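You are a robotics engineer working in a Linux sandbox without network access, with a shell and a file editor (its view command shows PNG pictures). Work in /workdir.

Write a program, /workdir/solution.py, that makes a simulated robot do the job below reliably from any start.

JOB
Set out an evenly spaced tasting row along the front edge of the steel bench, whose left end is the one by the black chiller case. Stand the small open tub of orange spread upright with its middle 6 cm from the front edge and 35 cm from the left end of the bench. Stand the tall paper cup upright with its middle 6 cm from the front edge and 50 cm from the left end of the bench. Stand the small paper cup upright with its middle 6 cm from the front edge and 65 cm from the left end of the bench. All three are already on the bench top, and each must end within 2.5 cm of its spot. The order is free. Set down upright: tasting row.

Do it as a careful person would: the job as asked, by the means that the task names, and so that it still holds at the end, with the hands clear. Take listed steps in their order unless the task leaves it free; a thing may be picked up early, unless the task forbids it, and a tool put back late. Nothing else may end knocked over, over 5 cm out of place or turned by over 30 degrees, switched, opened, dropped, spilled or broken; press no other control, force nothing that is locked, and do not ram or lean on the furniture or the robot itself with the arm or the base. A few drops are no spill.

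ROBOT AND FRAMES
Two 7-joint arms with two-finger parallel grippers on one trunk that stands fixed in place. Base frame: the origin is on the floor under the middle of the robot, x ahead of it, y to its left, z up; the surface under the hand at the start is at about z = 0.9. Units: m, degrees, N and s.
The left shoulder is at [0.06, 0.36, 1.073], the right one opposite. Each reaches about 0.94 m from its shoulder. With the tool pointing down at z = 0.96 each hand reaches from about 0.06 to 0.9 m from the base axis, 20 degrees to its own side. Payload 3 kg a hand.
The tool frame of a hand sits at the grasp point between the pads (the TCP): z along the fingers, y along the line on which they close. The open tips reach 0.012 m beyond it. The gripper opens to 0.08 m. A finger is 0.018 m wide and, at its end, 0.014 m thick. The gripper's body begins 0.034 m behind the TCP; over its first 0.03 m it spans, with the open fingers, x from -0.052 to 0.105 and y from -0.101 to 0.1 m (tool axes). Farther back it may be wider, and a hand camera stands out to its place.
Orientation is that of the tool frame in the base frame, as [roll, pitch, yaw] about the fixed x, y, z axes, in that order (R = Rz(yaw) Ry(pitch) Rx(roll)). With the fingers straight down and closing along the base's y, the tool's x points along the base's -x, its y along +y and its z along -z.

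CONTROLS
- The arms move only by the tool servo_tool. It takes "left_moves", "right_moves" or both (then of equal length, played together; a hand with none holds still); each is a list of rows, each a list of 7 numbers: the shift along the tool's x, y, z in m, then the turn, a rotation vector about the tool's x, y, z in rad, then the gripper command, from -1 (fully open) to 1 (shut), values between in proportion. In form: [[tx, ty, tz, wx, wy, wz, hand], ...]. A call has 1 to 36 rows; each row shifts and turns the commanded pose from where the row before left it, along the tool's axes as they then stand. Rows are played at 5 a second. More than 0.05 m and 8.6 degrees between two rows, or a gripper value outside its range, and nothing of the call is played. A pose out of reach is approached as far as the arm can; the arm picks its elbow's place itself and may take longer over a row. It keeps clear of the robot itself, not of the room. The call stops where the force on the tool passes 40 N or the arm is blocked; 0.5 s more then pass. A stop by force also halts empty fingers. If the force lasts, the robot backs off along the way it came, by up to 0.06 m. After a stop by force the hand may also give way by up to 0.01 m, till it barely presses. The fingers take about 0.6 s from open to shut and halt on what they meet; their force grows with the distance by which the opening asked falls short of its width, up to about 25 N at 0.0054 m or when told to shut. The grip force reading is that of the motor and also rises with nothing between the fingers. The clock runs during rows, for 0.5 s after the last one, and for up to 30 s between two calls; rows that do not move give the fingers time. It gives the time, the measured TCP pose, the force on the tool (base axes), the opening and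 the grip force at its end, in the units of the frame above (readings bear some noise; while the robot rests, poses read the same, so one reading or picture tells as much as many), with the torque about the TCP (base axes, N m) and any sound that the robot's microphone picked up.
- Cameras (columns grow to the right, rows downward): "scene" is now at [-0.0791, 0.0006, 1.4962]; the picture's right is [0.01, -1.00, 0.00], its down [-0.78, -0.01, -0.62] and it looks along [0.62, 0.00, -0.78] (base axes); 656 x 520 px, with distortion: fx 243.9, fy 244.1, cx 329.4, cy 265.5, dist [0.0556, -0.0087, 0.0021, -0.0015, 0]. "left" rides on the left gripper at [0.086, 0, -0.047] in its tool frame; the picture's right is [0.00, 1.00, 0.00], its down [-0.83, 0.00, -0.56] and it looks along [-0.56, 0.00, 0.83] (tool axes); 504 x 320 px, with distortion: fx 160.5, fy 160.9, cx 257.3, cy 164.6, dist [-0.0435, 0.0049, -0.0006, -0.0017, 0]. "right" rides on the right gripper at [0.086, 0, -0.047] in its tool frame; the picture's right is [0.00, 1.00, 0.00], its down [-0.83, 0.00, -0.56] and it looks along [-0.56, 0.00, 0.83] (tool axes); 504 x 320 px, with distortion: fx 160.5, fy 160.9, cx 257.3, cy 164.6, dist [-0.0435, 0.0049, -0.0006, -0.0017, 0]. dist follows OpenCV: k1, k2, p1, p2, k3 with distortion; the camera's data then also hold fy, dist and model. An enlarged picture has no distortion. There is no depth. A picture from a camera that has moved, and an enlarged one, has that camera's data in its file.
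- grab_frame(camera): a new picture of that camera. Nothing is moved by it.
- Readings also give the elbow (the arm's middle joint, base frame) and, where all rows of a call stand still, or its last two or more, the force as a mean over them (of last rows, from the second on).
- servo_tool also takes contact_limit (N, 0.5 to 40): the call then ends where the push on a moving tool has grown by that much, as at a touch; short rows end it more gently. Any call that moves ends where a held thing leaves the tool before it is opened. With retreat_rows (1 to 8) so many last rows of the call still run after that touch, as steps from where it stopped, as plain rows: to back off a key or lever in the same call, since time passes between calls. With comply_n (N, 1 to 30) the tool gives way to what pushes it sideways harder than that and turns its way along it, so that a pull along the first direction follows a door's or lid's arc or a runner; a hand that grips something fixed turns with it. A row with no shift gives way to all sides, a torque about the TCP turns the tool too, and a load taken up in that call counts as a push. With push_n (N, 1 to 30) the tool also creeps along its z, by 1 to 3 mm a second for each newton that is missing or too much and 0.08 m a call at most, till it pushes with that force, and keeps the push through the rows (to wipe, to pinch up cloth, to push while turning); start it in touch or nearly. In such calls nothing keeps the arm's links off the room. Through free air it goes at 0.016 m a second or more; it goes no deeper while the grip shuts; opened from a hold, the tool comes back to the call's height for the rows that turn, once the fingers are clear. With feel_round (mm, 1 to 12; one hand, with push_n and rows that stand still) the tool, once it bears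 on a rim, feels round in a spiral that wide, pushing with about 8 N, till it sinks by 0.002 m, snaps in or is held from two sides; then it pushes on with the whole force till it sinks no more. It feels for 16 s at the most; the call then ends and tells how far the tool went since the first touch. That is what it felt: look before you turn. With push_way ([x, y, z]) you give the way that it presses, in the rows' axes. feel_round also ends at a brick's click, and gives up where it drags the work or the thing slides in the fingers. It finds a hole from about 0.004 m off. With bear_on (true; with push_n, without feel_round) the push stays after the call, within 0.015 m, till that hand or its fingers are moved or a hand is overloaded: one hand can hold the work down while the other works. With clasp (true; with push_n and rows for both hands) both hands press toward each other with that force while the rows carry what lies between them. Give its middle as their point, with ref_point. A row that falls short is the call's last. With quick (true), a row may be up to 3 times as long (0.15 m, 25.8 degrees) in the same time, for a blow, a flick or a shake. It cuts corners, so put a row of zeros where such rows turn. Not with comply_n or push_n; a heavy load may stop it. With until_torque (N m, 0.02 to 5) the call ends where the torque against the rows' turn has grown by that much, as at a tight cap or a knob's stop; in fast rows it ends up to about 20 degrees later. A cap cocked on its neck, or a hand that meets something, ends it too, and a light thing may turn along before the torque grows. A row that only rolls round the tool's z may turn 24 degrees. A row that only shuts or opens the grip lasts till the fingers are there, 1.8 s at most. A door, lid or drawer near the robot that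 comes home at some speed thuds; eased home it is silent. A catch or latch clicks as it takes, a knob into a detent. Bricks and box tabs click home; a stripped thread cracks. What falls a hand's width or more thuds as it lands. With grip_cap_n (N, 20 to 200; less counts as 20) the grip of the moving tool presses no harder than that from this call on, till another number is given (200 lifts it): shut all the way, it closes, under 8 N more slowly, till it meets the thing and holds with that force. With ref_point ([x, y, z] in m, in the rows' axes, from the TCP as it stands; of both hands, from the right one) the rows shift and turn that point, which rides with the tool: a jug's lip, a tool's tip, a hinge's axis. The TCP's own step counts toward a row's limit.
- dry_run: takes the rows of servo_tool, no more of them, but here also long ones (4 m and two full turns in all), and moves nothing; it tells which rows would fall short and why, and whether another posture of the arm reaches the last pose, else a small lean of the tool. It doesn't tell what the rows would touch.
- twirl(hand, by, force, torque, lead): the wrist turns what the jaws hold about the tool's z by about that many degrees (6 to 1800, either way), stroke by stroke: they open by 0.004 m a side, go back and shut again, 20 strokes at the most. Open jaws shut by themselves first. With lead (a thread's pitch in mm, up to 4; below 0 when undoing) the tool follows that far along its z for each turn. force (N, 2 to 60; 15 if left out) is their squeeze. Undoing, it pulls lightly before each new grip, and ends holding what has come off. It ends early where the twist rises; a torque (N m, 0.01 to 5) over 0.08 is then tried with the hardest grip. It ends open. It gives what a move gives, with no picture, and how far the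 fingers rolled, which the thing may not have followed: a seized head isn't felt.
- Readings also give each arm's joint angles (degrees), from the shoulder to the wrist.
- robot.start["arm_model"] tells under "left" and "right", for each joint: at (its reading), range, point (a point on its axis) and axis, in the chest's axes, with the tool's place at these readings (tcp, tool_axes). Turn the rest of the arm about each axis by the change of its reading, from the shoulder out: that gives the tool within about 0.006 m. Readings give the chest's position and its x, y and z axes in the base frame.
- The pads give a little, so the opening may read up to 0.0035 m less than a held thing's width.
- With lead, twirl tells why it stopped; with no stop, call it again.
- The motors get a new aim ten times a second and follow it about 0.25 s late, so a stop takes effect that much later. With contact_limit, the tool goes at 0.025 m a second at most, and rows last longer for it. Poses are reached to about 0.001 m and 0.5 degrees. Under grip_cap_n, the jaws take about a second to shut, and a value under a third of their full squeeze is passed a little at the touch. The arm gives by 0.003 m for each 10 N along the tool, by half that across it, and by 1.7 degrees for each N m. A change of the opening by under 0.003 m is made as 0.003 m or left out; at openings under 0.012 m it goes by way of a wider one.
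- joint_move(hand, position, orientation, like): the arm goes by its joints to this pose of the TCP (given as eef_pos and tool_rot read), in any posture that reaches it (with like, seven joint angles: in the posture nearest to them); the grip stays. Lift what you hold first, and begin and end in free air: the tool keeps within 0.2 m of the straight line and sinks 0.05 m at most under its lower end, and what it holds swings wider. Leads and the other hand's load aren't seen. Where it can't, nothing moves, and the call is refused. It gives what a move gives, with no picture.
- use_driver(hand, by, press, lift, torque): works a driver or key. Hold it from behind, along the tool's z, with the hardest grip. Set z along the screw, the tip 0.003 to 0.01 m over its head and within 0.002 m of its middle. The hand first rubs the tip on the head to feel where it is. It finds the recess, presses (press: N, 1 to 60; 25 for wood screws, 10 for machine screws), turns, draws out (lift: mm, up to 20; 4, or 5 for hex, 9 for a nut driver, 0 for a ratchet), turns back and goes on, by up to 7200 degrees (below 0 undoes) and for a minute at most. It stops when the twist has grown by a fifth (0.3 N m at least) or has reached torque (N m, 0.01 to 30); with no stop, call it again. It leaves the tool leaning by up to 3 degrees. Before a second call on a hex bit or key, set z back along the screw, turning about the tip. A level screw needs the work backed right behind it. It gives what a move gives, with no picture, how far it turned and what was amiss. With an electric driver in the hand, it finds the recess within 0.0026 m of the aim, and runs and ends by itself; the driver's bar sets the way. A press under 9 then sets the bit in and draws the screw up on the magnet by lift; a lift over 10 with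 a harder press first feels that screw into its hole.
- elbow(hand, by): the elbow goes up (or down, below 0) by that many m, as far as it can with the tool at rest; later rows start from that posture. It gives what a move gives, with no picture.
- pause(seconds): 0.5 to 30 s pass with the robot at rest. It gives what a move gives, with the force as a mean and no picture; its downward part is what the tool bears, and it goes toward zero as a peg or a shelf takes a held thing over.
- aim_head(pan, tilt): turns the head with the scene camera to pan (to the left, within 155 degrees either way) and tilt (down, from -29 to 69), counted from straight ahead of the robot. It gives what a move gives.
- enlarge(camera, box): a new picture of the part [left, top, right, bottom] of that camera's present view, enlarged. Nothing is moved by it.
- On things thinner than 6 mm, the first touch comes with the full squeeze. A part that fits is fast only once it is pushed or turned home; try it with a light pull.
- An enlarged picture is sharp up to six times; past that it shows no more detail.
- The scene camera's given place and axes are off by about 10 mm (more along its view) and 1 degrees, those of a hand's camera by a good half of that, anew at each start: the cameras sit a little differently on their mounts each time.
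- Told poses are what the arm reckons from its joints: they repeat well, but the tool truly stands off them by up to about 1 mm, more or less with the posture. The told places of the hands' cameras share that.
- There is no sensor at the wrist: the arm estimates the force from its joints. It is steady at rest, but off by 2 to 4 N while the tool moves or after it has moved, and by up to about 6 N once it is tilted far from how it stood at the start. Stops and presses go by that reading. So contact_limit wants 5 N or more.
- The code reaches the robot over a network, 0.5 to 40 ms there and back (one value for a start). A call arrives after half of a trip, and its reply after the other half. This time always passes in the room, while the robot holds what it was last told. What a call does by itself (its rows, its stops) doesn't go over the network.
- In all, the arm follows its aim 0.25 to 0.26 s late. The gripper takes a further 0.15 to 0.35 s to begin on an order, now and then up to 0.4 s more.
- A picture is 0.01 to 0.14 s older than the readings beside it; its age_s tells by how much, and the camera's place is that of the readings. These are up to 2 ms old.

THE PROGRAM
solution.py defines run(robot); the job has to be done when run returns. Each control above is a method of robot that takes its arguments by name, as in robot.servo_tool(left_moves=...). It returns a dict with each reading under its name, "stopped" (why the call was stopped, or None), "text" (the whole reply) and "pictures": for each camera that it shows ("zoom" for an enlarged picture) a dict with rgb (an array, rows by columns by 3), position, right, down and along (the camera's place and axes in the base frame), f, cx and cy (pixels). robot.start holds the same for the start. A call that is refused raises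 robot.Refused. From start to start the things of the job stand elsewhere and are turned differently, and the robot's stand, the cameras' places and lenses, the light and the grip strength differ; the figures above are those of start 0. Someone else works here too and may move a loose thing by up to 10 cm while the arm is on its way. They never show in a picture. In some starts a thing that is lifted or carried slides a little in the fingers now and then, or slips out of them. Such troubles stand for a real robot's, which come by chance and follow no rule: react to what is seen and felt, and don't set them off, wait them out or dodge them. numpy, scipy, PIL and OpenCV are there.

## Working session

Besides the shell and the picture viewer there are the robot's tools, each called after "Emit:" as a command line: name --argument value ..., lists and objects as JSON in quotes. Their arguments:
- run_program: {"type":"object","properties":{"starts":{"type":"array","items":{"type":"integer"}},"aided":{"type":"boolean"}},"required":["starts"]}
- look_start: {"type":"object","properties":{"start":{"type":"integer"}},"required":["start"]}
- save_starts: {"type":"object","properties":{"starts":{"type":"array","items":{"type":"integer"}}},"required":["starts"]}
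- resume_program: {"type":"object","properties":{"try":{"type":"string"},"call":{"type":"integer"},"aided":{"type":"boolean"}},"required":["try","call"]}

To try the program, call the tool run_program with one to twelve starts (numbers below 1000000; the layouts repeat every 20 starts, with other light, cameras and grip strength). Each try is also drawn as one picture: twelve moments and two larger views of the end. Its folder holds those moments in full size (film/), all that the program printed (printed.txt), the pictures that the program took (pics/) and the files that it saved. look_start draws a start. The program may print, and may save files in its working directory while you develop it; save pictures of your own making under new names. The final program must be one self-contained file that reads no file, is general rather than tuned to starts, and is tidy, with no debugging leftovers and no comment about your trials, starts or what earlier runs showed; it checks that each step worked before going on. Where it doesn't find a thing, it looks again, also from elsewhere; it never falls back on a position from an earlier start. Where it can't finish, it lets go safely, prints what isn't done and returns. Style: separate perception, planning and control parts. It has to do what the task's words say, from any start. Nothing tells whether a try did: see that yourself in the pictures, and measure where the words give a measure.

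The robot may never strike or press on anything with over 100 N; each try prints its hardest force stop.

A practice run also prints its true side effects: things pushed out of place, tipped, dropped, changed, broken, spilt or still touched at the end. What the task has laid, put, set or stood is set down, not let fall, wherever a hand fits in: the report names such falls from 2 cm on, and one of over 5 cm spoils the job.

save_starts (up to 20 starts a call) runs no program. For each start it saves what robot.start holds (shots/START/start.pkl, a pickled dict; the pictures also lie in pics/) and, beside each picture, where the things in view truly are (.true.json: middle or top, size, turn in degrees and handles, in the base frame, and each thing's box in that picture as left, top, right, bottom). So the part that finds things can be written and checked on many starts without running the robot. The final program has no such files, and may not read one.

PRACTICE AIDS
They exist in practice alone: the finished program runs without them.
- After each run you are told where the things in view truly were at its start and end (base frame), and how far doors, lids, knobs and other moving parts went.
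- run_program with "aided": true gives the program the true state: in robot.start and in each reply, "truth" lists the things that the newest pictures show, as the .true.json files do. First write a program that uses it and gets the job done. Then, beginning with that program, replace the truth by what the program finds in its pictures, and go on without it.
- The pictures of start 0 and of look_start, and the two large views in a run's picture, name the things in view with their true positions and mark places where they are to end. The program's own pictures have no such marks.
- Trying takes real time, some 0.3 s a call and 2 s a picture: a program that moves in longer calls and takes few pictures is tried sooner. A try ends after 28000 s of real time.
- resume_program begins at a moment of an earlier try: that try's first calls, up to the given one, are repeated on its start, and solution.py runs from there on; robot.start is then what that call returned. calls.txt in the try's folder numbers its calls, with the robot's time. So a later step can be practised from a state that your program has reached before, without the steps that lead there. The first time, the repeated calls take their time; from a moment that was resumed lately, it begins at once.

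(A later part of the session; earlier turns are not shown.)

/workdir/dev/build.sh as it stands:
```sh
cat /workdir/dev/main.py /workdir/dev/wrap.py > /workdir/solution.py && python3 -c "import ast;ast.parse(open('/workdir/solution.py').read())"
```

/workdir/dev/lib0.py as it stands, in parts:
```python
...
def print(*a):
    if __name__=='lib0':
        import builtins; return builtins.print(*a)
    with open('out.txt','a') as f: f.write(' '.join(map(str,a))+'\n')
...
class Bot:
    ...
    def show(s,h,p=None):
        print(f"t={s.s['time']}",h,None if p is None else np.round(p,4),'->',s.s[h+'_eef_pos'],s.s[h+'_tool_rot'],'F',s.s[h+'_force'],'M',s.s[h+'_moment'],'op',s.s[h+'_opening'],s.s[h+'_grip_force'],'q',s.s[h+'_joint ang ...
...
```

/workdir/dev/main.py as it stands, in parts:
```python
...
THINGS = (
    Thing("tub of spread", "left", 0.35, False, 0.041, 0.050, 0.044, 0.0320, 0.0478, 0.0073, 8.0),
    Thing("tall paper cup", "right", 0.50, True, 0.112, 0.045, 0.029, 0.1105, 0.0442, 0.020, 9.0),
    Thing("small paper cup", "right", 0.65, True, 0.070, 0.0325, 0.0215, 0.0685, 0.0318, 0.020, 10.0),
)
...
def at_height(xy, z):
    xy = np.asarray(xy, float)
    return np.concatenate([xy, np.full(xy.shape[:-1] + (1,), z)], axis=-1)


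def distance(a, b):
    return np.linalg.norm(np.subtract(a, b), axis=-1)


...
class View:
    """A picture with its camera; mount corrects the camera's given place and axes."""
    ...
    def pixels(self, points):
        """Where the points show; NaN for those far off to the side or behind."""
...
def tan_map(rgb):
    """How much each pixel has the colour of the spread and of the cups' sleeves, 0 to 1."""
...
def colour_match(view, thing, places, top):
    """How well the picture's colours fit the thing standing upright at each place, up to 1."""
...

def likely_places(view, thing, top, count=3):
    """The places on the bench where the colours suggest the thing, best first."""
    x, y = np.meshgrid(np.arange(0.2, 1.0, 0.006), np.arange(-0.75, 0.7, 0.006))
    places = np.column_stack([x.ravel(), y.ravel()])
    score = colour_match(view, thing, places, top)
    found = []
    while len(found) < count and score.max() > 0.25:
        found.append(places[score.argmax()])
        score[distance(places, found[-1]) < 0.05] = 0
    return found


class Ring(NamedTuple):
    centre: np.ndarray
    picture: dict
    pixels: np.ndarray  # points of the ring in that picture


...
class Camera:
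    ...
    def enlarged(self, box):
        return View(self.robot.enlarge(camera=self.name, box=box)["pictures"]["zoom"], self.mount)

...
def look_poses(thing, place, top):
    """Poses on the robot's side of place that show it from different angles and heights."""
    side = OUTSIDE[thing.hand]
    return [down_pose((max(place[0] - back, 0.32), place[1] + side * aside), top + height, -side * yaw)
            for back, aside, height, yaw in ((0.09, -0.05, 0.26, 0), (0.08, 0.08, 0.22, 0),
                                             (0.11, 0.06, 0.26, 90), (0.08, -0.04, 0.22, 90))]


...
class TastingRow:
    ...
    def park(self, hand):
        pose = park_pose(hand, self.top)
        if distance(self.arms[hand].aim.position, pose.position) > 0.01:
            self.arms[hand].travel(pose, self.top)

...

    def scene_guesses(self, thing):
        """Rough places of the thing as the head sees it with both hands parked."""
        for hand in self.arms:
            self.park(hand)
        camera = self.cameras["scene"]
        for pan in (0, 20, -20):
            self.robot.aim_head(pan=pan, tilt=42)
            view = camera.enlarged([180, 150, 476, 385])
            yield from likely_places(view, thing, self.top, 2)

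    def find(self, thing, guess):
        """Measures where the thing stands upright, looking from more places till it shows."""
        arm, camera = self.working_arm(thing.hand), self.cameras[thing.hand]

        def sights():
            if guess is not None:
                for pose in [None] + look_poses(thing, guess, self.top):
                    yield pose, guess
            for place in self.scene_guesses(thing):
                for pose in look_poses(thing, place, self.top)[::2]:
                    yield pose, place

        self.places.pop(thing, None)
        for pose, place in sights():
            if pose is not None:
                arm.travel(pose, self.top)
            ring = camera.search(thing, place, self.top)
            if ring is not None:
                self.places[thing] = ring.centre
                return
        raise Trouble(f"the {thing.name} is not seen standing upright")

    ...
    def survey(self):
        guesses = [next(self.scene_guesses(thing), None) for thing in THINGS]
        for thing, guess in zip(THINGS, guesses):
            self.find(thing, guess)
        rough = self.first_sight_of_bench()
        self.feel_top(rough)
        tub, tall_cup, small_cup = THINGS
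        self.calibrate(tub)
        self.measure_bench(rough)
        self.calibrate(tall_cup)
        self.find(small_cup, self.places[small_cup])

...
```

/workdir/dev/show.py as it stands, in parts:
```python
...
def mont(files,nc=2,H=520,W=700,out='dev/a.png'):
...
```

```bash
cd /workdir && grep -v '^ *[0-9.]* *\. [lr] ' runs/008_start3/out.txt | cut -c1-170; grep -n "STOP\|REACH\|SOUND" runs/008_start3/out.txt | cut -c1-200
```

```text
   8.4  search:tub  = ring 82 err [ 0.9 -4. ] [pic 5]
   8.4 find:tub  = (array([0.5949, 0.236 ]), None) 
   8.4  search:tall = ring 90 err [1.2 8.5] [pic 8]
   8.4 find:tall = (array([ 0.5662, -0.0415]), None) 
   8.4  search:smal = None [pic 10]
  12.7  search:smal = None [pic 12]
  14.7  search:smal = None [pic 14]
  19.2  search:smal = None [pic 16]
  21.0  search:smal = None [pic 18]
  28.8  search:smal = ring 86 err [ 0.6 -4.5] [pic 22]
  28.8 find:smal = (array([ 0.5716, -0.2345]), None) 
  32.1 sight_bench = (array([0.3632, 0.596 ]), np.float64(0.0), 'err', array([-6.8, -4. ])) 
  51.4 feel_top = 0.8998 
  58.8  measure:tub  = ring 87 err [-0.8 -2.1] [pic 25]
  60.6  measure:tub  = ring 87 err [-1.2 -4.8] [pic 27]
  65.0  measure:tub  = ring 88 err [-2.   2.8] [pic 29]
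  66.7  measure:tub  = ring 90 err [-2.7  4.6] [pic 31]
  66.7 calibrate:tub  = (array([ 4.6,  1.7,  6.5,  3.1, -1.2, -2. ]), 'err', array([0. , 1.1])) 
  71.1  sight_bench = (array([0.364 , 0.5966]), np.float64(0.15), 'err', array([-6. , -3.4])) 
  72.7  sight_bench = (array([0.3628, 0.5961]), np.float64(0.3), 'err', array([-7.2, -3.9])) 
  72.7 measure_bench = (array([0.3634, 0.5964]), np.float64(0.23), 'err', array([-6.6, -3.6])) 
  77.5  measure:tall = ring 86 err [ 1.3 -5.4] [pic 35]
  79.3  measure:tall = ring 70 err [-1.   1.3] [pic 37]
  83.7  measure:tall = ring 90 err [7.2 0.8] [pic 39]
  85.3  measure:tall = ring 90 err [ 7.4 -4.4] [pic 41]
  85.3 calibrate:tall = (array([ 1. ,  1.5, 10.3,  2. ,  5.5, 18.4]), 'err', array([-0.7, -0.5])) 
  85.3  search:smal = None [pic 42]
  89.7  search:smal = ring 86 err [-0.3  0.4] [pic 45]
  89.7 find:smal = (array([ 0.5707, -0.2296]), array([ 144.8, -176.2])) 
  91.9 choose_move:tub  = (0, [[0.594, 0.241], [0.425, 0.247]]) 
  96.4    measure:tub  = ring 89 err [0.1 1.1] [pic 47]
  96.4   stands_still:tub  = True 
 101.8    measure:tub  = ring 75 err [0.2 1.5] [pic 49]
 101.8   stands_still:tub  = True 
 102.9    measure:tub  = ring 76 err [0.2 1.5] [pic 51]
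 102.9   stands_still:tub  = True 
 105.6    measure:tub  = ring 57 err [-0.2  2.1] [pic 53]
 105.6   stands_still:tub  = True 
 108.4     # TRUE MOVED pimento spread tub [0.594 0.24  0.921] -> [0.595 0.242 0.921] tilt 0
 108.4  pinch:tub  = True 
 109.9     # TRUE MOVED pimento spread tub [0.595 0.242 0.921] -> [0.594 0.242 0.936] tilt 0
 114.0     # TRUE MOVED pimento spread tub [0.594 0.242 0.936] -> [0.425 0.246 0.937] tilt 0
 114.0  carry:tub  = None 
 116.9     # TRUE MOVED pimento spread tub [0.425 0.246 0.937] -> [0.425 0.247 0.921] tilt 0
 121.4  let_go = None 
 121.4   search:tub  = ring 89 err [0.1 0.9] [pic 56]
 121.4  find:tub  = (array([0.4251, 0.2479]), array([0.4, 1.3])) 
 121.4 transfer:tub  = (array([0.4251, 0.2479]), array([0.4, 1.3])) 
 126.3 choose_move:tall = (0, [[0.564, -0.051], [0.425, 0.097]]) 
 133.5    measure:tall = ring 90 err [ 1.3 -0.3] [pic 58]
 133.5   stands_still:tall = True 
 136.1    measure:tall = ring 79 err [ 1.8 -0.6] [pic 60]
 136.1   stands_still:tall = True 
 137.2    measure:tall = ring 81 err [ 1.7 -0.5] [pic 62]
 137.2   stands_still:tall = True 
 140.5    measure:tall = ring 56 err [ 2.3 -0.2] [pic 64]
 140.5   stands_still:tall = True 
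 143.5     # TRUE MOVED paper cup [ 0.565 -0.05   0.956] -> [ 0.567 -0.05   0.957] tilt 1
 143.5  pinch:tall = True 
 145.0     # TRUE MOVED paper cup [ 0.567 -0.05   0.957] -> [ 0.567 -0.05   0.973] tilt 1
 149.9     # TRUE MOVED paper cup [ 0.567 -0.05   0.973] -> [0.426 0.097 0.973] tilt 1
 149.9  carry:tall = None 
 152.6     # TRUE MOVED paper cup [0.426 0.097 0.973] -> [0.425 0.097 0.957] tilt 1
 154.5     # TRUE MOVED paper cup [0.425 0.097 0.957] -> [0.427 0.097 0.956] tilt 0
 156.2  let_go = None 
 156.2   search:tall = ring 84 err [ 0.9 -0. ] [pic 67]
 156.2  find:tall = (array([0.4279, 0.097 ]), array([2.6, 0.4])) 
 156.2 transfer:tall = (array([0.4279, 0.097 ]), array([2.6, 0.4])) 
 156.2 choose_move:smal = (0, [[0.571, -0.23], [0.426, -0.053]]) 
 159.7    measure:smal = ring 87 err [0.9 0.5] [pic 69]
 159.7   stands_still:smal = True 
 163.9    measure:smal = ring 78 err [ 2.2 -0.1] [pic 71]
 163.9   stands_still:smal = True 
 164.9    measure:smal = ring 79 err [ 2.2 -0.1] [pic 73]
 164.9   stands_still:smal = True 
 168.2    measure:smal = ring 75 err [3.6 1.1] [pic 75]
 168.2   stands_still:smal = True 
 170.6     # TRUE MOVED used tasting cup [ 0.571 -0.23   0.935] -> [ 0.573 -0.23   0.936] tilt 1
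 170.6  pinch:smal = True 
 172.1     # TRUE MOVED used tasting cup [ 0.573 -0.23   0.936] -> [ 0.573 -0.23   0.951] tilt 1
 177.6     # TRUE MOVED used tasting cup [ 0.573 -0.23   0.951] -> [ 0.426 -0.053  0.951] tilt 1
 177.6  carry:smal = None 
 180.5     # TRUE MOVED used tasting cup [ 0.426 -0.053  0.951] -> [ 0.425 -0.053  0.936] tilt 1
 184.8  let_go = None 
 184.8   search:smal = ring 90 err [ 0.9 -0.3] [pic 78]
 184.8  find:smal = (array([ 0.4269, -0.0533]), array([1. , 0.1])) 
 184.8 transfer:smal = (array([ 0.4269, -0.0533]), array([1. , 0.1])) 
 186.3   measure:smal = ring 89 err [-0.9 -0.4] [pic 80]
 186.3  stands_still:smal = True 
 188.3   measure:tall = ring 90 err [-0.4 -0.6] [pic 82]
 188.3  stands_still:tall = True 
 197.0   measure:tub  = ring 90 err [-0.1  0.9] [pic 84]
 197.0  stands_still:tub  = True 
 197.0 check_all = None 
 201.4 END
26:  50.3    . l 36 [0.4328, 0.3763, 0.9118] F [1.5, -0.7, 0.4] op 0.032 STOP stopped in row 21 (left hand): the force on the tool changed by as much as was asked; the commanded pose now lies on the r
27:  51.4    . l 20 [0.4328, 0.3763, 0.9118] F [0.5, -0.5, 1.5] op 0.032 STOP stopped in row 3 (left hand): the force on the tool changed by as much as was asked; the commanded pose now lies on the ro
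```

View /workdir/runs/008_start3/film.png

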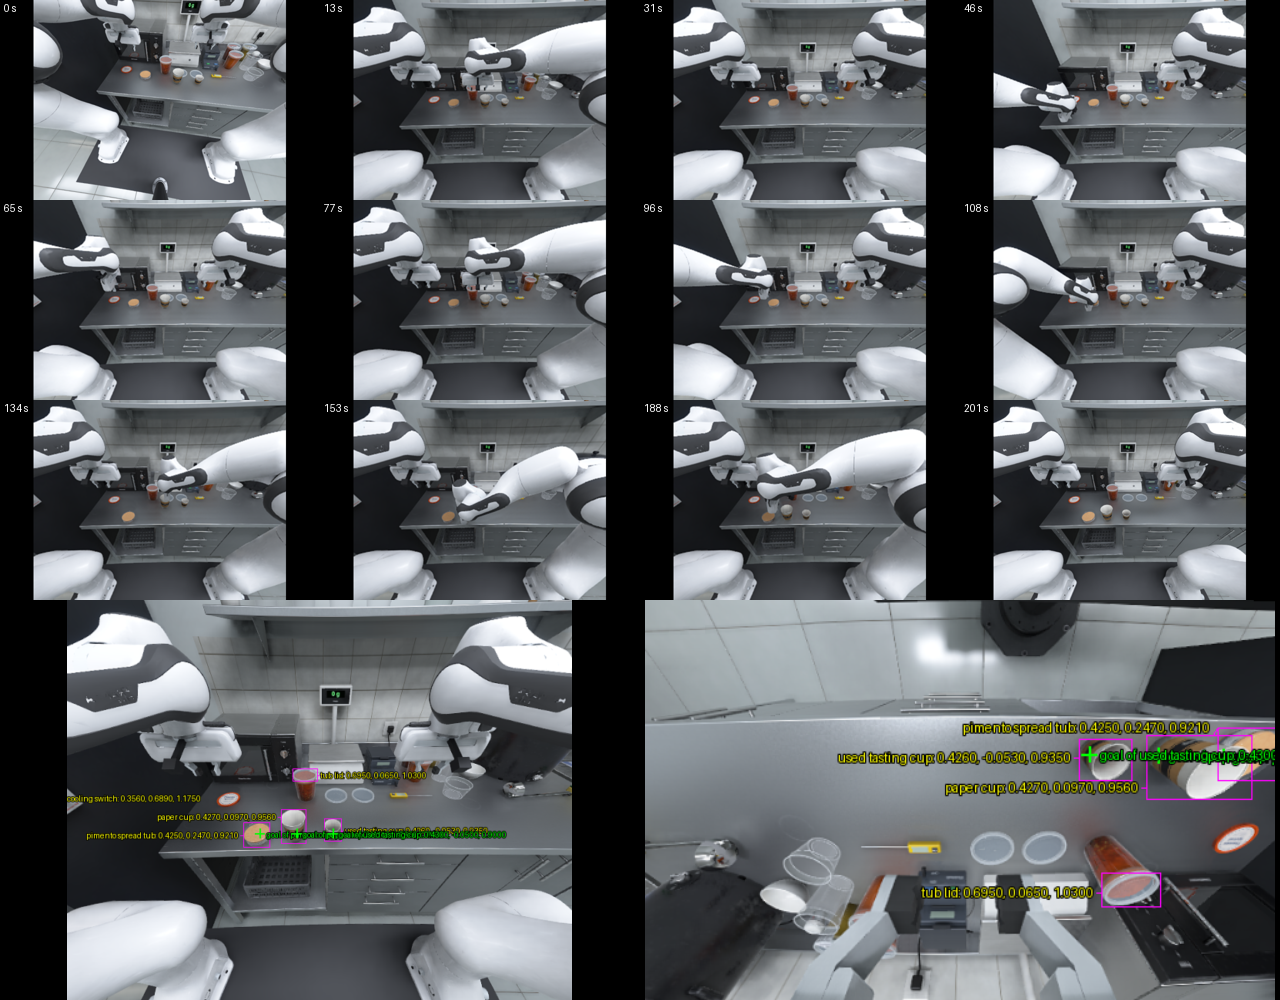

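```bash
cd /workdir && cat > dev/d3.py <<'E'
import sys,pickle,time;sys.path.insert(0,'dev')
import numpy as np, main as M, cv2, show, m2
N=dict(zip(['pimento spread tub','paper cup','used tasting cup'],M.THINGS))
ims=[]
for r in sys.argv[1:]:
    L=pickle.load(open(f'{r}/log.pkl','rb'))
    e=[e for e in L if e['cam']=='scene'][0]; v=M.View(e['pic']); out=[]
    a=e['pic']['rgb'][...,::-1].copy()
    for (n,t),col in zip(N.items(),[(0,0,255),(0,255,0),(255,0,0)]):
        c=M.likely_places(v,t,0.9); sc=M.colour_match(v,t,np.array(c),0.9) if c else []
        out.append(n[:3]+' '+' '.join(f'{M.distance(p,m2.tr(e,n)[:2])*1e3:.0f}/{q:.2f}' for p,q in zip(c,sc)))
        for i,p in enumerate(c): cv2.putText(a,str(i),tuple(int(x) for x in v.pixels(M.at_height(p,0.9))),0,0.5,col,2)
    print(r,' | '.join(out)); ims+=[a,cv2.cvtColor((M.tan_map(v.rgb)*255).astype(np.uint8),cv2.COLOR_GRAY2BGR)]
show.mont(ims[:8],2,520,660)
E
python3 dev/d3.py runs/008_start3
```

```text
runs/008_start3 pim 16/1.00 284/0.66 454/0.54 | pap 14/0.98 290/0.60 326/0.44 | use 188/0.90 18/0.89 471/0.58
```

View /workdir/dev/a.png

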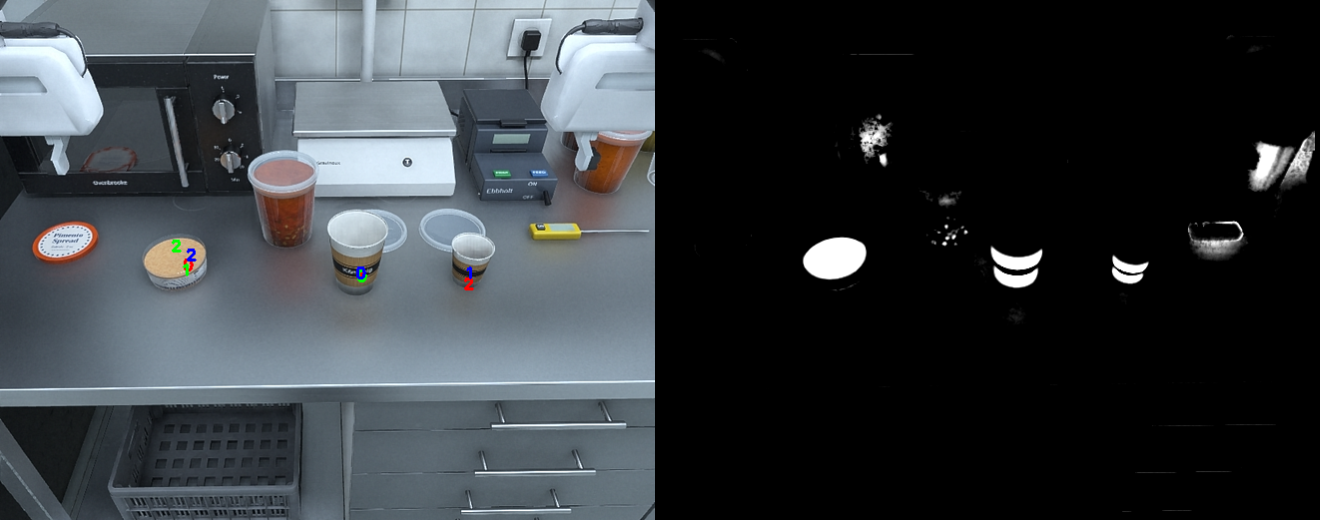

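```bash
cd /workdir && python3 - <<'E'
s=open('dev/main.py').read()
a=s.index('def likely_places('); b=s.index('class Ring(')
s=s[:a]+'''def likely_places(view, top):
    """For each thing, up to three places on the bench where the colours suggest it, best first."""
    x, y = np.meshgrid(np.arange(0.2, 1.0, 0.006), np.arange(-0.75, 0.7, 0.006))
    places = np.column_stack([x.ravel(), y.ravel()])
    weight = np.ones(len(places))
    found = {}
    for thing in THINGS:
        score = weight * colour_match(view, thing, places, top)
        found[thing] = []
        while len(found[thing]) < 3 and score.max() > 0.25:
            found[thing].append(places[score.argmax()])
            score[distance(places, found[thing][-1]) < 0.05] = 0
        for taken in found[thing][:1]:
            weight[distance(places, taken) < 0.05] = 0.5
    return found


'''+s[b:]
a=s.index('    def scene_guesses('); b=s.index('    def find(')
s=s[:a]+'''    def overview(self, pan):
        """Rough places of the things, as the head sees them with both hands parked."""
        for hand in self.arms:
            self.park(hand)
        self.robot.aim_head(pan=pan, tilt=42)
        return likely_places(self.cameras["scene"].enlarged([180, 150, 476, 385]), self.top)

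'''+s[b:]
s=s.replace('''            for place in self.scene_guesses(thing):
                for pose in look_poses(thing, place, self.top)[::2]:
                    yield pose, place
''','''            for pan in (0, 20, -20):
                for place in self.overview(pan)[thing]:
                    for pose in look_poses(thing, place, self.top)[::2]:
                        yield pose, place
''')
s=s.replace('''        guesses = [next(self.scene_guesses(thing), None) for thing in THINGS]
        for thing, guess in zip(THINGS, guesses):
            self.find(thing, guess)
''','''        for thing, guesses in self.overview(0).items():
            self.find(thing, guesses[0] if guesses else None)
''')
open('dev/main.py','w').write(s)
E
sh dev/build.sh
cat > dev/sum.py <<'E'
import sys,re,glob
for r in sys.argv[1:]:
    T=open(r+'/out.txt').read().split('\n'); print('==',r,T[-2].strip())
    ctx=None
    for i,l in enumerate(T):
        l=re.sub(r' +',' ',l); l=l.replace('array','').replace('np.float64','')
        if ('STOP' in l and 'as much as was asked' not in l) or any(k in l for k in('REACH','SOUND','DRY','= None [pic','= False','Trace','Error','measure_bench','sight_bench = None')): print(l[:150])
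        elif 'STOP' in l and float(l.split()[0])>65: print(l[:110])
        elif 'TRUE MOVED' in l:
            a,b=[list(map(float,x.split())) for x in re.findall(r'\[([^\]]*)\]',l)]
            if (max(a[2],b[2])-{'pi':.921,'pa':.956,'us':.935}.get(l.split('MOVED ')[1][:2],0)<0.004 and abs(a[0]-b[0])+abs(a[1]-b[1])>0.008) or float(l.split()[-1])>4 or l.split('MOVED ')[1][:2] not in('pi','pa','us'): print(l[:150])
E
```

```text
(no output)
```

Emit:
run_program --starts '[0,4,6,7,8,9,10,11]' --aided true

```text
start 0: the program ran to its end; ended at 179 s after 139 calls; force stops 0; side effects: none; picture: runs/009_start0/film.png
truly, at the start (base frame, m): pimento spread tub middle [0.632, 0.199, 0.921], turned -1.0 degrees; packing bench top [0.825, -0.43, 0.9], turned -90.0 degrees; paper cup middle [0.569, -0.171, 0.956], turned 175.0 degrees; used tasting cup middle [0.62, -0.288, 0.935], turned -64.0 degrees; microwave power dial middle [0.84, 0.117, 1.094], turned to 180.0 degrees (shut 0.0, open 180.0); tub lid middle [0.745, 0.015, 1.03], turned -80.0 degrees; microwave timer dial middle [0.84, 0.117, 0.997], turned to 0.0 degrees (shut 0.0, open 300.0); minestrone tub middle [0.745, 0.015, 0.966], turned -80.0 degrees; tub lid middle [0.745, -0.28, 0.904], turned -90.0 degrees; microwave door middle [0.868, 0.346, 1.041], turned to 0.0 degrees (shut 0.0, open 100.0); thermometer key middle [0.73, -0.43, 0.919], slid to -0.0 (shut 0.0, open 0.002); tub lid middle [0.745, -0.14, 0.904], turned -90.0 degrees; shop scale tare button middle [0.876, -0.21, 0.964], slid to -0.0 (shut 0.0, open 0.002); print key middle [0.849, -0.385, 0.954], slid to -0.0 (shut 0.0, open 0.002); probe thermometer middle [0.73, -0.52, 0.909], turned -90.0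 degrees; dip lid middle [0.72, 0.4, 0.905], turned -90.0 degrees
truly, at the end (base frame, m): pimento spread tub middle [0.475, 0.195, 0.921], turned -2.0 degrees; packing bench top [0.825, -0.43, 0.9], turned -90.0 degrees; paper cup middle [0.476, 0.044, 0.956], turned 174.0 degrees; used tasting cup middle [0.475, -0.105, 0.935], turned -64.0 degrees; thermostat dial middle [0.37, 0.639, 1.255], turned to 60.0 degrees (shut 0.0, open 180.0); cooling switch middle [0.406, 0.639, 1.175], turned to 24.0 degrees (shut -24.0, open 24.0); case light switch middle [0.335, 0.639, 1.175], turned to 24.0 degrees (shut -24.0, open 24.0)
truly, parts that move: microwave power dial turns from 0 (shut) to 180 (open) degrees: 180 at the start, 180 to 180 on the way, 180 at the end; microwave timer dial turns from 0 (shut) to 300 (open) degrees: 0 at the start, 0 to 0 on the way, 0 at the end; microwave door turns from 0 (shut) to 100 (open) degrees: 0 at the start, 0 to 0 on the way, 0 at the end; thermometer key slides from 0 (shut) to 2 (open) mm: -0 at the start, -0 to -0 on the way, -0 at the end; shop scale tare button slides from 0 (shut) to 2 (open) mm: -0 at the start, -0 to -0 on the way, -0 at the end; print key slides from 0 (shut) to 2 (open) mm: -0 at the start, -0 to -0 on the way, -0 at the end; feed key slides from 0 (shut) to 2 (open) mm: -0 at the start, -0 to -0 on the way, -0 at the end; printer switch turns from -24 (shut) to 24 (open) degrees: -24 at the start, -24 to -24 on the way, -24 at the end
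The tasting row is set out.

start 4: the program ran to its end; ended at 176 s after 138 calls; force stops 0; side effects: none; picture: runs/009_start4/film.png
truly, at the start (base frame, m): pimento spread tub middle [0.703, 0.236, 0.921], turned -97.0 degrees; packing bench top [0.825, -0.38, 0.9], turned -90.0 degrees; paper cup middle [0.561, -0.102, 0.956], turned -2.0 degrees; used tasting cup middle [0.569, -0.221, 0.935], turned 32.0 degrees; dip lid middle [0.72, 0.45, 0.905], turned -90.0 degrees; tub lid middle [0.745, 0.065, 1.03], turned -80.0 degrees; tub lid middle [0.745, -0.23, 0.904], turned -90.0 degrees; microwave power dial middle [0.84, 0.166, 1.094], turned to 180.0 degrees (shut 0.0, open 180.0); tub lid middle [0.745, -0.09, 0.904], turned -90.0 degrees; thermometer key middle [0.73, -0.38, 0.919], slid to -0.0 (shut 0.0, open 0.002); minestrone tub middle [0.745, 0.065, 0.966], turned -80.0 degrees; microwave door middle [0.868, 0.396, 1.041], turned to 0.0 degrees (shut 0.0, open 100.0); microwave timer dial middle [0.84, 0.166, 0.997], turned to 0.0 degrees (shut 0.0, open 300.0); probe thermometer middle [0.73, -0.47, 0.909], turned -90.0 degrees; cooling switch middle [0.406, 0.689, 1.175], turned to 24.0 degrees (shut -24.0, open 24.0); shop scale tare button middle [0.876, -0.16, 0.964], slid to -0.0 (shut 0.0, open 0.002)
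truly, at the end (base frame, m): pimento spread tub middle [0.475, 0.244, 0.921], turned -96.0 degrees; packing bench top [0.825, -0.38, 0.9], turned -90.0 degrees; paper cup middle [0.476, 0.094, 0.956], turned -2.0 degrees; used tasting cup middle [0.476, -0.055, 0.935], turned 31.0 degrees; cooling switch middle [0.406, 0.689, 1.175], turned to 24.0 degrees (shut -24.0, open 24.0); case light switch middle [0.335, 0.689, 1.175], turned to 24.0 degrees (shut -24.0, open 24.0)
truly, parts that move: microwave power dial turns from 0 (shut) to 180 (open) degrees: 180 at the start, 180 to 180 on the way, 180 at the end; thermometer key slides from 0 (shut) to 2 (open) mm: -0 at the start, -0 to -0 on the way, -0 at the end; microwave door turns from 0 (shut) to 100 (open) degrees: 0 at the start, 0 to 0 on the way, 0 at the end; microwave timer dial turns from 0 (shut) to 300 (open) degrees: 0 at the start, 0 to 0 on the way, 0 at the end; cooling switch turns from -24 (shut) to 24 (open) degrees: 24 at the start, 24 to 24 on the way, 24 at the end; shop scale tare button slides from 0 (shut) to 2 (open) mm: -0 at the start, -0 to -0 on the way, -0 at the end; thermostat dial turns from 0 (shut) to 180 (open) degrees: 60 at the start, 60 to 60 on the way, 60 at the end; print key slides from 0 (shut) to 2 (open) mm: -0 at the start, -0 to -0 on the way, -0 at the end
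The tasting row is set out.

start 6: the program ran to its end; ended at 186 s after 151 calls; force stops 0; side effects: none; picture: runs/009_start6/film.png
truly, at the start (base frame, m): pimento spread tub middle [0.602, 0.155, 0.921], turned -108.0 degrees; packing bench top [0.775, -0.43, 0.9], turned -90.0 degrees; paper cup middle [0.521, -0.08, 0.956], turned 124.0 degrees; used tasting cup middle [0.54, -0.275, 0.935], turned 164.0 degrees; microwave power dial middle [0.79, 0.116, 1.094], turned to 180.0 degrees (shut 0.0, open 180.0); microwave door middle [0.818, 0.346, 1.041], turned to 0.0 degrees (shut 0.0, open 100.0); microwave timer dial middle [0.79, 0.116, 0.997], turned to 0.0 degrees (shut 0.0, open 300.0); tub lid middle [0.695, 0.015, 1.03], turned -80.0 degrees; tub lid middle [0.695, -0.28, 0.904], turned -90.0 degrees; tub lid middle [0.695, -0.14, 0.904], turned -90.0 degrees; shop scale tare button middle [0.826, -0.21, 0.964], slid to -0.0 (shut 0.0, open 0.002); thermometer key middle [0.68, -0.43, 0.919], slid to -0.0 (shut 0.0, open 0.002); print key middle [0.799, -0.385, 0.954], slid to -0.0 (shut 0.0, open 0.002); minestrone tub middle [0.695, 0.015, 0.966], turned -80.0 degrees; dip lid middle [0.67, 0.4, 0.905], turned -90.0 degrees; probe thermometer middle [0.68, -0.52, 0.909], turned -90.0 degrees
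truly, at the end (base frame, m): pimento spread tub middle [0.424, 0.195, 0.921], turned -107.0 degrees; packing bench top [0.775, -0.43, 0.9], turned -90.0 degrees; paper cup middle [0.427, 0.044, 0.956], turned 123.0 degrees; used tasting cup middle [0.426, -0.105, 0.935], turned 163.0 degrees
truly, parts that move: microwave power dial turns from 0 (shut) to 180 (open) degrees: 180 at the start, 180 to 180 on the way, 180 at the end; microwave door turns from 0 (shut) to 100 (open) degrees: 0 at the start, 0 to 0 on the way, 0 at the end; microwave timer dial turns from 0 (shut) to 300 (open) degrees: 0 at the start, 0 to 0 on the way, 0 at the end; shop scale tare button slides from 0 (shut) to 2 (open) mm: -0 at the start, -0 to -0 on the way, -0 at the end; thermometer key slides from 0 (shut) to 2 (open) mm: -0 at the start, -0 to -0 on the way, -0 at the end; print key slides from 0 (shut) to 2 (open) mm: -0 at the start, -0 to -0 on the way, -0 at the end; feed key slides from 0 (shut) to 2 (open) mm: -0 at the start, -0 to -0 on the way, -0 at the end; printer switch turns from -24 (shut) to 24 (open) degrees: -24 at the start, -24 to -24 on the way, -24 at the end
The tasting row is set out.

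start 7: the program ran to its end; ended at 171 s after 137 calls; force stops 0; side effects: none; picture: runs/009_start7/film.png
truly, at the start (base frame, m): pimento spread tub middle [0.59, 0.23, 0.921], turned -90.0 degrees; packing bench top [0.775, -0.38, 0.9], turned -90.0 degrees; paper cup middle [0.5, -0.041, 0.956], turned -38.0 degrees; used tasting cup middle [0.509, -0.204, 0.935], turned -57.0 degrees; tub lid middle [0.695, 0.065, 1.03], turned -80.0 degrees; shop scale tare button middle [0.826, -0.16, 0.964], slid to -0.0 (shut 0.0, open 0.002); tub lid middle [0.695, -0.23, 0.904], turned -90.0 degrees; microwave power dial middle [0.79, 0.166, 1.094], turned to 180.0 degrees (shut 0.0, open 180.0); tub lid middle [0.695, -0.09, 0.904], turned -90.0 degrees; print key middle [0.799, -0.335, 0.954], slid to -0.0 (shut 0.0, open 0.002); minestrone tub middle [0.695, 0.065, 0.966], turned -80.0 degrees; thermometer key middle [0.68, -0.38, 0.919], slid to -0.0 (shut 0.0, open 0.002); microwave timer dial middle [0.79, 0.166, 0.997], turned to 0.0 degrees (shut 0.0, open 300.0); dip lid middle [0.67, 0.45, 0.905], turned -90.0 degrees; feed key middle [0.799, -0.405, 0.954], slid to -0.0 (shut 0.0, open 0.002); probe thermometer middle [0.68, -0.47, 0.909], turned -90.0 degrees
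truly, at the end (base frame, m): pimento spread tub middle [0.424, 0.244, 0.921], turned -90.0 degrees; packing bench top [0.775, -0.38, 0.9], turned -90.0 degrees; paper cup middle [0.428, 0.096, 0.956], turned -38.0 degrees; used tasting cup middle [0.426, -0.055, 0.935], turned -55.0 degrees; tub lid middle [0.695, 0.065, 1.03], turned -80.0 degrees
truly, parts that move: shop scale tare button slides from 0 (shut) to 2 (open) mm: -0 at the start, -0 to -0 on the way, -0 at the end; microwave power dial turns from 0 (shut) to 180 (open) degrees: 180 at the start, 180 to 180 on the way, 180 at the end; print key slides from 0 (shut) to 2 (open) mm: -0 at the start, -0 to -0 on the way, -0 at the end; thermometer key slides from 0 (shut) to 2 (open) mm: -0 at the start, -0 to -0 on the way, -0 at the end; microwave timer dial turns from 0 (shut) to 300 (open) degrees: 0 at the start, 0 to 0 on the way, 0 at the end; feed key slides from 0 (shut) to 2 (open) mm: -0 at the start, -0 to -0 on the way, -0 at the end; cooling switch turns from -24 (shut) to 24 (open) degrees: 24 at the start, 24 to 24 on the way, 24 at the end; printer switch turns from -24 (shut) to 24 (open) degrees: -24 at the start, -24 to -24 on the way, -24 at the end
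The tasting row is set out.

start 8: the program ran to its end; ended at 210 s after 188 calls; force stops 0; side effects: none; picture: runs/009_start8/film.png
truly, at the start (base frame, m): pimento spread tub middle [0.573, 0.196, 0.921], turned -5.0 degrees; packing bench top [0.775, -0.38, 0.9], turned -90.0 degrees; paper cup middle [0.519, -0.065, 0.956], turned 99.0 degrees; used tasting cup middle [0.519, -0.227, 0.935], turned -18.0 degrees; microwave power dial middle [0.79, 0.166, 1.094], turned to 180.0 degrees (shut 0.0, open 180.0); tub lid middle [0.695, -0.23, 0.904], turned -90.0 degrees; microwave door middle [0.818, 0.396, 1.041], turned to 0.0 degrees (shut 0.0, open 100.0); microwave timer dial middle [0.79, 0.166, 0.997], turned to 0.0 degrees (shut 0.0, open 300.0); tub lid middle [0.695, -0.09, 0.904], turned -90.0 degrees; shop scale tare button middle [0.826, -0.16, 0.964], slid to -0.0 (shut 0.0, open 0.002); thermometer key middle [0.68, -0.38, 0.919], slid to -0.0 (shut 0.0, open 0.002); tub lid middle [0.695, 0.065, 1.03], turned -80.0 degrees; dip lid middle [0.67, 0.45, 0.905], turned -90.0 degrees; print key middle [0.799, -0.335, 0.954], slid to -0.0 (shut 0.0, open 0.002); probe thermometer middle [0.68, -0.47, 0.909], turned -90.0 degrees; minestrone tub middle [0.695, 0.065, 0.966], turned -80.0 degrees
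truly, at the end (base frame, m): pimento spread tub middle [0.425, 0.244, 0.921], turned -11.0 degrees; packing bench top [0.775, -0.38, 0.9], turned -90.0 degrees; paper cup middle [0.433, 0.091, 0.956], turned 87.0 degrees; used tasting cup middle [0.426, -0.056, 0.935], turned -14.0 degrees; tub lid middle [0.695, 0.065, 1.03], turned -80.0 degrees
truly, parts that move: microwave power dial turns from 0 (shut) to 180 (open) degrees: 180 at the start, 180 to 180 on the way, 180 at the end; microwave door turns from 0 (shut) to 100 (open) degrees: 0 at the start, 0 to 0 on the way, 0 at the end; microwave timer dial turns from 0 (shut) to 300 (open) degrees: 0 at the start, 0 to 0 on the way, 0 at the end; shop scale tare button slides from 0 (shut) to 2 (open) mm: -0 at the start, -0 to -0 on the way, -0 at the end; thermometer key slides from 0 (shut) to 2 (open) mm: -0 at the start, -0 to -0 on the way, -0 at the end; print key slides from 0 (shut) to 2 (open) mm: -0 at the start, -0 to -0 on the way, -0 at the end; feed key slides from 0 (shut) to 2 (open) mm: -0 at the start, -0 to -0 on the way, -0 at the end; printer switch turns from -24 (shut) to 24 (open) degrees: -24 at the start, -24 to -24 on the way, -24 at the end
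The tasting row is set out.

start 9: the program ran to its end; ended at 231 s after 196 calls; force stops 0; side effects: none; picture: runs/009_start9/film.png
truly, at the start (base frame, m): pimento spread tub middle [0.538, 0.094, 0.921], turned 179.0 degrees; packing bench top [0.725, -0.48, 0.9], turned -90.0 degrees; paper cup middle [0.453, -0.146, 0.956], turned -62.0 degrees; used tasting cup middle [0.413, -0.33, 0.935], turned 96.0 degrees; microwave power dial middle [0.74, 0.067, 1.094], turned to 180.0 degrees (shut 0.0, open 180.0); tub lid middle [0.645, -0.33, 0.904], turned -90.0 degrees; tub lid middle [0.645, -0.19, 0.904], turned -90.0 degrees; tub lid middle [0.645, -0.035, 1.03], turned -80.0 degrees; shop scale tare button middle [0.776, -0.26, 0.964], slid to -0.0 (shut 0.0, open 0.002); thermometer key middle [0.63, -0.48, 0.919], slid to -0.0 (shut 0.0, open 0.002); microwave timer dial middle [0.74, 0.067, 0.997], turned to 0.0 degrees (shut 0.0, open 300.0); print key middle [0.749, -0.435, 0.954], slid to -0.0 (shut 0.0, open 0.002); microwave door middle [0.768, 0.296, 1.041], turned to 0.0 degrees (shut 0.0, open 100.0); minestrone tub middle [0.645, -0.035, 0.966], turned -80.0 degrees; probe thermometer middle [0.63, -0.57, 0.909], turned -90.0 degrees; feed key middle [0.749, -0.505, 0.954], slid to -0.0 (shut 0.0, open 0.002)
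truly, at the end (base frame, m): pimento spread tub middle [0.376, 0.146, 0.921], turned 179.0 degrees; packing bench top [0.725, -0.48, 0.9], turned -90.0 degrees; paper cup middle [0.377, -0.006, 0.956], turned -62.0 degrees; used tasting cup middle [0.376, -0.153, 0.935], turned 100.0 degrees; cooling switch middle [0.306, 0.589, 1.175], turned to 24.0 degrees (shut -24.0, open 24.0); dip lid middle [0.62, 0.35, 0.905], turned -90.0 degrees; tub lid middle [0.645, -0.33, 0.904], turned -90.0 degrees; tub lid middle [0.645, -0.035, 1.03], turned -80.0 degrees; microwave door middle [0.768, 0.296, 1.041], turned to 0.0 degrees (shut 0.0, open 100.0); tub lid middle [0.645, -0.19, 0.904], turned -90.0 degrees
truly, parts that move: microwave power dial turns from 0 (shut) to 180 (open) degrees: 180 at the start, 180 to 180 on the way, 180 at the end; shop scale tare button slides from 0 (shut) to 2 (open) mm: -0 at the start, -0 to -0 on the way, -0 at the end; thermometer key slides from 0 (shut) to 2 (open) mm: -0 at the start, -0 to -0 on the way, -0 at the end; microwave timer dial turns from 0 (shut) to 300 (open) degrees: 0 at the start, 0 to 0 on the way, 0 at the end; print key slides from 0 (shut) to 2 (open) mm: -0 at the start, -0 to -0 on the way, -0 at the end; microwave door turns from 0 (shut) to 100 (open) degrees: 0 at the start, 0 to 0 on the way, 0 at the end; feed key slides from 0 (shut) to 2 (open) mm: -0 at the start, -0 to -0 on the way, -0 at the end; cooling switch turns from -24 (shut) to 24 (open) degrees: 24 at the start, 24 to 24 on the way, 24 at the end
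The tasting row is set out.

start 10: the program ran to its end; ended at 175 s after 136 calls; force stops 0; side effects: none; picture: runs/009_start10/film.png
truly, at the start (base frame, m): pimento spread tub middle [0.627, 0.242, 0.921], turned -2.0 degrees; packing bench top [0.825, -0.38, 0.9], turned -90.0 degrees; paper cup middle [0.585, -0.068, 0.956], turned -52.0 degrees; used tasting cup middle [0.616, -0.209, 0.935], turned 149.0 degrees; microwave power dial middle [0.84, 0.166, 1.094], turned to 180.0 degrees (shut 0.0, open 180.0); tub lid middle [0.745, 0.065, 1.03], turned -80.0 degrees; microwave timer dial middle [0.84, 0.166, 0.997], turned to 0.0 degrees (shut 0.0, open 300.0); minestrone tub middle [0.745, 0.065, 0.966], turned -80.0 degrees; microwave door middle [0.868, 0.396, 1.041], turned to 0.0 degrees (shut 0.0, open 100.0); dip lid middle [0.72, 0.45, 0.905], turned -90.0 degrees; tub lid middle [0.745, -0.23, 0.904], turned -90.0 degrees; thermometer key middle [0.73, -0.38, 0.919], slid to -0.0 (shut 0.0, open 0.002); tub lid middle [0.745, -0.09, 0.904], turned -90.0 degrees; probe thermometer middle [0.73, -0.47, 0.909], turned -90.0 degrees; print key middle [0.849, -0.335, 0.954], slid to -0.0 (shut 0.0, open 0.002); shop scale tare button middle [0.876, -0.16, 0.964], slid to -0.0 (shut 0.0, open 0.002)
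truly, at the end (base frame, m): pimento spread tub middle [0.475, 0.243, 0.921], turned -6.0 degrees; packing bench top [0.825, -0.38, 0.9], turned -90.0 degrees; paper cup middle [0.476, 0.095, 0.956], turned -52.0 degrees; used tasting cup middle [0.474, -0.055, 0.935], turned 152.0 degrees; thermostat dial middle [0.37, 0.689, 1.255], turned to 60.0 degrees (shut 0.0, open 180.0); cooling switch middle [0.406, 0.689, 1.175], turned to 24.0 degrees (shut -24.0, open 24.0); case light switch middle [0.335, 0.689, 1.175], turned to 24.0 degrees (shut -24.0, open 24.0)
truly, parts that move: microwave power dial turns from 0 (shut) to 180 (open) degrees: 180 at the start, 180 to 180 on the way, 180 at the end; microwave timer dial turns from 0 (shut) to 300 (open) degrees: 0 at the start, 0 to 0 on the way, 0 at the end; microwave door turns from 0 (shut) to 100 (open) degrees: 0 at the start, 0 to 0 on the way, 0 at the end; thermometer key slides from 0 (shut) to 2 (open) mm: -0 at the start, -0 to -0 on the way, -0 at the end; print key slides from 0 (shut) to 2 (open) mm: -0 at the start, -0 to -0 on the way, -0 at the end; shop scale tare button slides from 0 (shut) to 2 (open) mm: -0 at the start, -0 to -0 on the way, -0 at the end; top bench drawer unit drawer slides from 0 (shut) to 635 (open) mm: 0 at the start, 0 to 0 on the way, 0 at the end; feed key slides from 0 (shut) to 2 (open) mm: -0 at the start, -0 to -0 on the way, -0 at the end
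The tasting row is set out.

start 11: the program ran to its end; ended at 175 s after 138 calls; force stops 0; side effects: none; picture: runs/009_start11/film.png
truly, at the start (base frame, m): pimento spread tub middle [0.676, 0.133, 0.921], turned -105.0 degrees; packing bench top [0.775, -0.48, 0.9], turned -90.0 degrees; paper cup middle [0.57, -0.202, 0.956], turned 175.0 degrees; used tasting cup middle [0.53, -0.32, 0.935], turned -90.0 degrees; microwave power dial middle [0.79, 0.066, 1.094], turned to 180.0 degrees (shut 0.0, open 180.0); tub lid middle [0.695, -0.035, 1.03], turned -80.0 degrees; tub lid middle [0.695, -0.33, 0.904], turned -90.0 degrees; thermometer key middle [0.68, -0.48, 0.919], slid to -0.0 (shut 0.0, open 0.002); microwave timer dial middle [0.79, 0.066, 0.997], turned to 0.0 degrees (shut 0.0, open 300.0); probe thermometer middle [0.68, -0.57, 0.909], turned -90.0 degrees; minestrone tub middle [0.695, -0.035, 0.966], turned -80.0 degrees; tub lid middle [0.695, -0.19, 0.904], turned -90.0 degrees; microwave door middle [0.818, 0.296, 1.041], turned to 0.0 degrees (shut 0.0, open 100.0); print key middle [0.799, -0.435, 0.954], slid to -0.0 (shut 0.0, open 0.002); shop scale tare button middle [0.826, -0.26, 0.964], slid to -0.0 (shut 0.0, open 0.002); feed key middle [0.799, -0.505, 0.954], slid to -0.0 (shut 0.0, open 0.002)
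truly, at the end (base frame, m): pimento spread tub middle [0.43, 0.145, 0.921], turned -105.0 degrees; packing bench top [0.775, -0.48, 0.9], turned -90.0 degrees; paper cup middle [0.43, -0.006, 0.956], turned 174.0 degrees; used tasting cup middle [0.429, -0.156, 0.935], turned -92.0 degrees; dip lid middle [0.67, 0.35, 0.905], turned -90.0 degrees
truly, parts that move: microwave power dial turns from 0 (shut) to 180 (open) degrees: 180 at the start, 180 to 180 on the way, 180 at the end; thermometer key slides from 0 (shut) to 2 (open) mm: -0 at the start, -0 to -0 on the way, -0 at the end; microwave timer dial turns from 0 (shut) to 300 (open) degrees: 0 at the start, 0 to 0 on the way, 0 at the end; microwave door turns from 0 (shut) to 100 (open) degrees: 0 at the start, 0 to 0 on the way, 0 at the end; print key slides from 0 (shut) to 2 (open) mm: -0 at the start, -0 to -0 on the way, -0 at the end; shop scale tare button slides from 0 (shut) to 2 (open) mm: -0 at the start, -0 to -0 on the way, -0 at the end; feed key slides from 0 (shut) to 2 (open) mm: -0 at the start, -0 to -0 on the way, -0 at the end; thermostat dial turns from 0 (shut) to 180 (open) degrees: 60 at the start, 60 to 60 on the way, 60 at the end
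The tasting row is set out.
```

```bash
cd /workdir && python3 dev/sum.py runs/009_start*
```

```text
== runs/009_start0 178.9 END
 50.1 measure_bench = (([0.4136, 0.5447]), (0.15), 'err', ([-6.4, -5.3])) 
 62.5 search:smal = None [pic 30]
== runs/009_start10 174.6 END
 48.6 measure_bench = (([0.4173, 0.5947]), (-0.3), 'err', ([-2.7, -5.3])) 
 60.9 search:smal = None [pic 29]
 153.6 . r 12 [0.4446, -0.0547, 0.9626] F [-2.1, -1.4, -0.7] op 0.0046 STOP stopped in row 12 (right hand): th
== runs/009_start11 175.4 END
 48.6 measure_bench = (([0.3706, 0.494 ]), (-0.08), 'err', ([ 0.6, -6. ])) 
 60.2 search:smal = None [pic 30]
== runs/009_start4 175.6 END
 48.5 measure_bench = (([0.4122, 0.5943]), (0.42), 'err', ([-7.8, -5.7])) 
 60.5 search:smal = None [pic 30]
== runs/009_start6 186.4 END
 48.7 measure_bench = (([0.3641, 0.5435]), (0.23), 'err', ([-5.9, -6.5])) 
 61.0 search:smal = None [pic 29]
 109.6 # TRUE MOVED paper cup [ 0.521 -0.08 0.956] -> [ 0.457 -0.152 0.956] tilt 0
 109.6 measure:tall = None [pic 47]
 109.6 stands_still:tall = False 
 109.6 pinch:tall = False 
 111.0 search:tall = None [pic 49]
== runs/009_start7 171.1 END
 48.4 measure_bench = (([0.3644, 0.595 ]), (0.15), 'err', ([-5.6, -5. ])) 
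 60.7 search:smal = None [pic 29]
== runs/009_start8 210.1 END
 49.0 measure_bench = (([0.3635, 0.5936]), (0.3), 'err', ([-6.5, -6.4])) 
 61.3 search:smal = None [pic 29]
 87.5 . l 17 [0.399, 0.2361, 0.9616] F [2.4, 0.4, -0.8] op 0.0 STOP stopped in row 12 (left hand): the held thing left the tool; the commanded pose is
 102.3 measure:tub = None [pic 51]
 102.3 stands_still:tub = False 
 102.3 pinch:tub = False 
 143.6 # TRUE MOVED paper cup [ 0.519 -0.065 0.956] -> [ 0.461 -0.026 0.956] tilt 0
 143.6 measure:tall = None [pic 69]
 143.6 stands_still:tall = False 
 143.6 pinch:tall = False 
 162.2 . r 11 [0.3859, 0.0938, 1.0194] F [0.3, 0.5, 0.6] op 0.0017 STOP stopped in row 4 (right hand): the for
 163.5 . r 12 [0.3857, 0.0939, 1.0193] F [1.0, 0.9, 0.8] op 0.0017 STOP stopped in row 4 (right hand): the for
== runs/009_start9 230.6 END
 5.6 search:smal = None [pic 8]
 52.6 measure_bench = (([0.3167, 0.496 ]), (-0.08), 'err', ([-3.3, -4. ])) 
 64.9 search:smal = None [pic 31]
 81.3 # TRUE MOVED pimento spread tub [0.538 0.094 0.921] -> [0.561 0.176 0.921] tilt 0
 81.3 measure:tub = None [pic 38]
 81.3 stands_still:tub = False 
 81.3 pinch:tub = False 
 102.1 . l 20 [0.3844, 0.1553, 0.9627] F [0.7, 0.8, 0.7] op 0.0 STOP stopped in row 12 (left hand): the held thing left the tool; the commanded pose i
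 123.2 . l 11 [0.3769, 0.1541, 0.9619] F [0.0, 1.3, 0.4] op 0.0 STOP stopped in row 5 (left hand): the held thing left the tool; the commanded pose is
```

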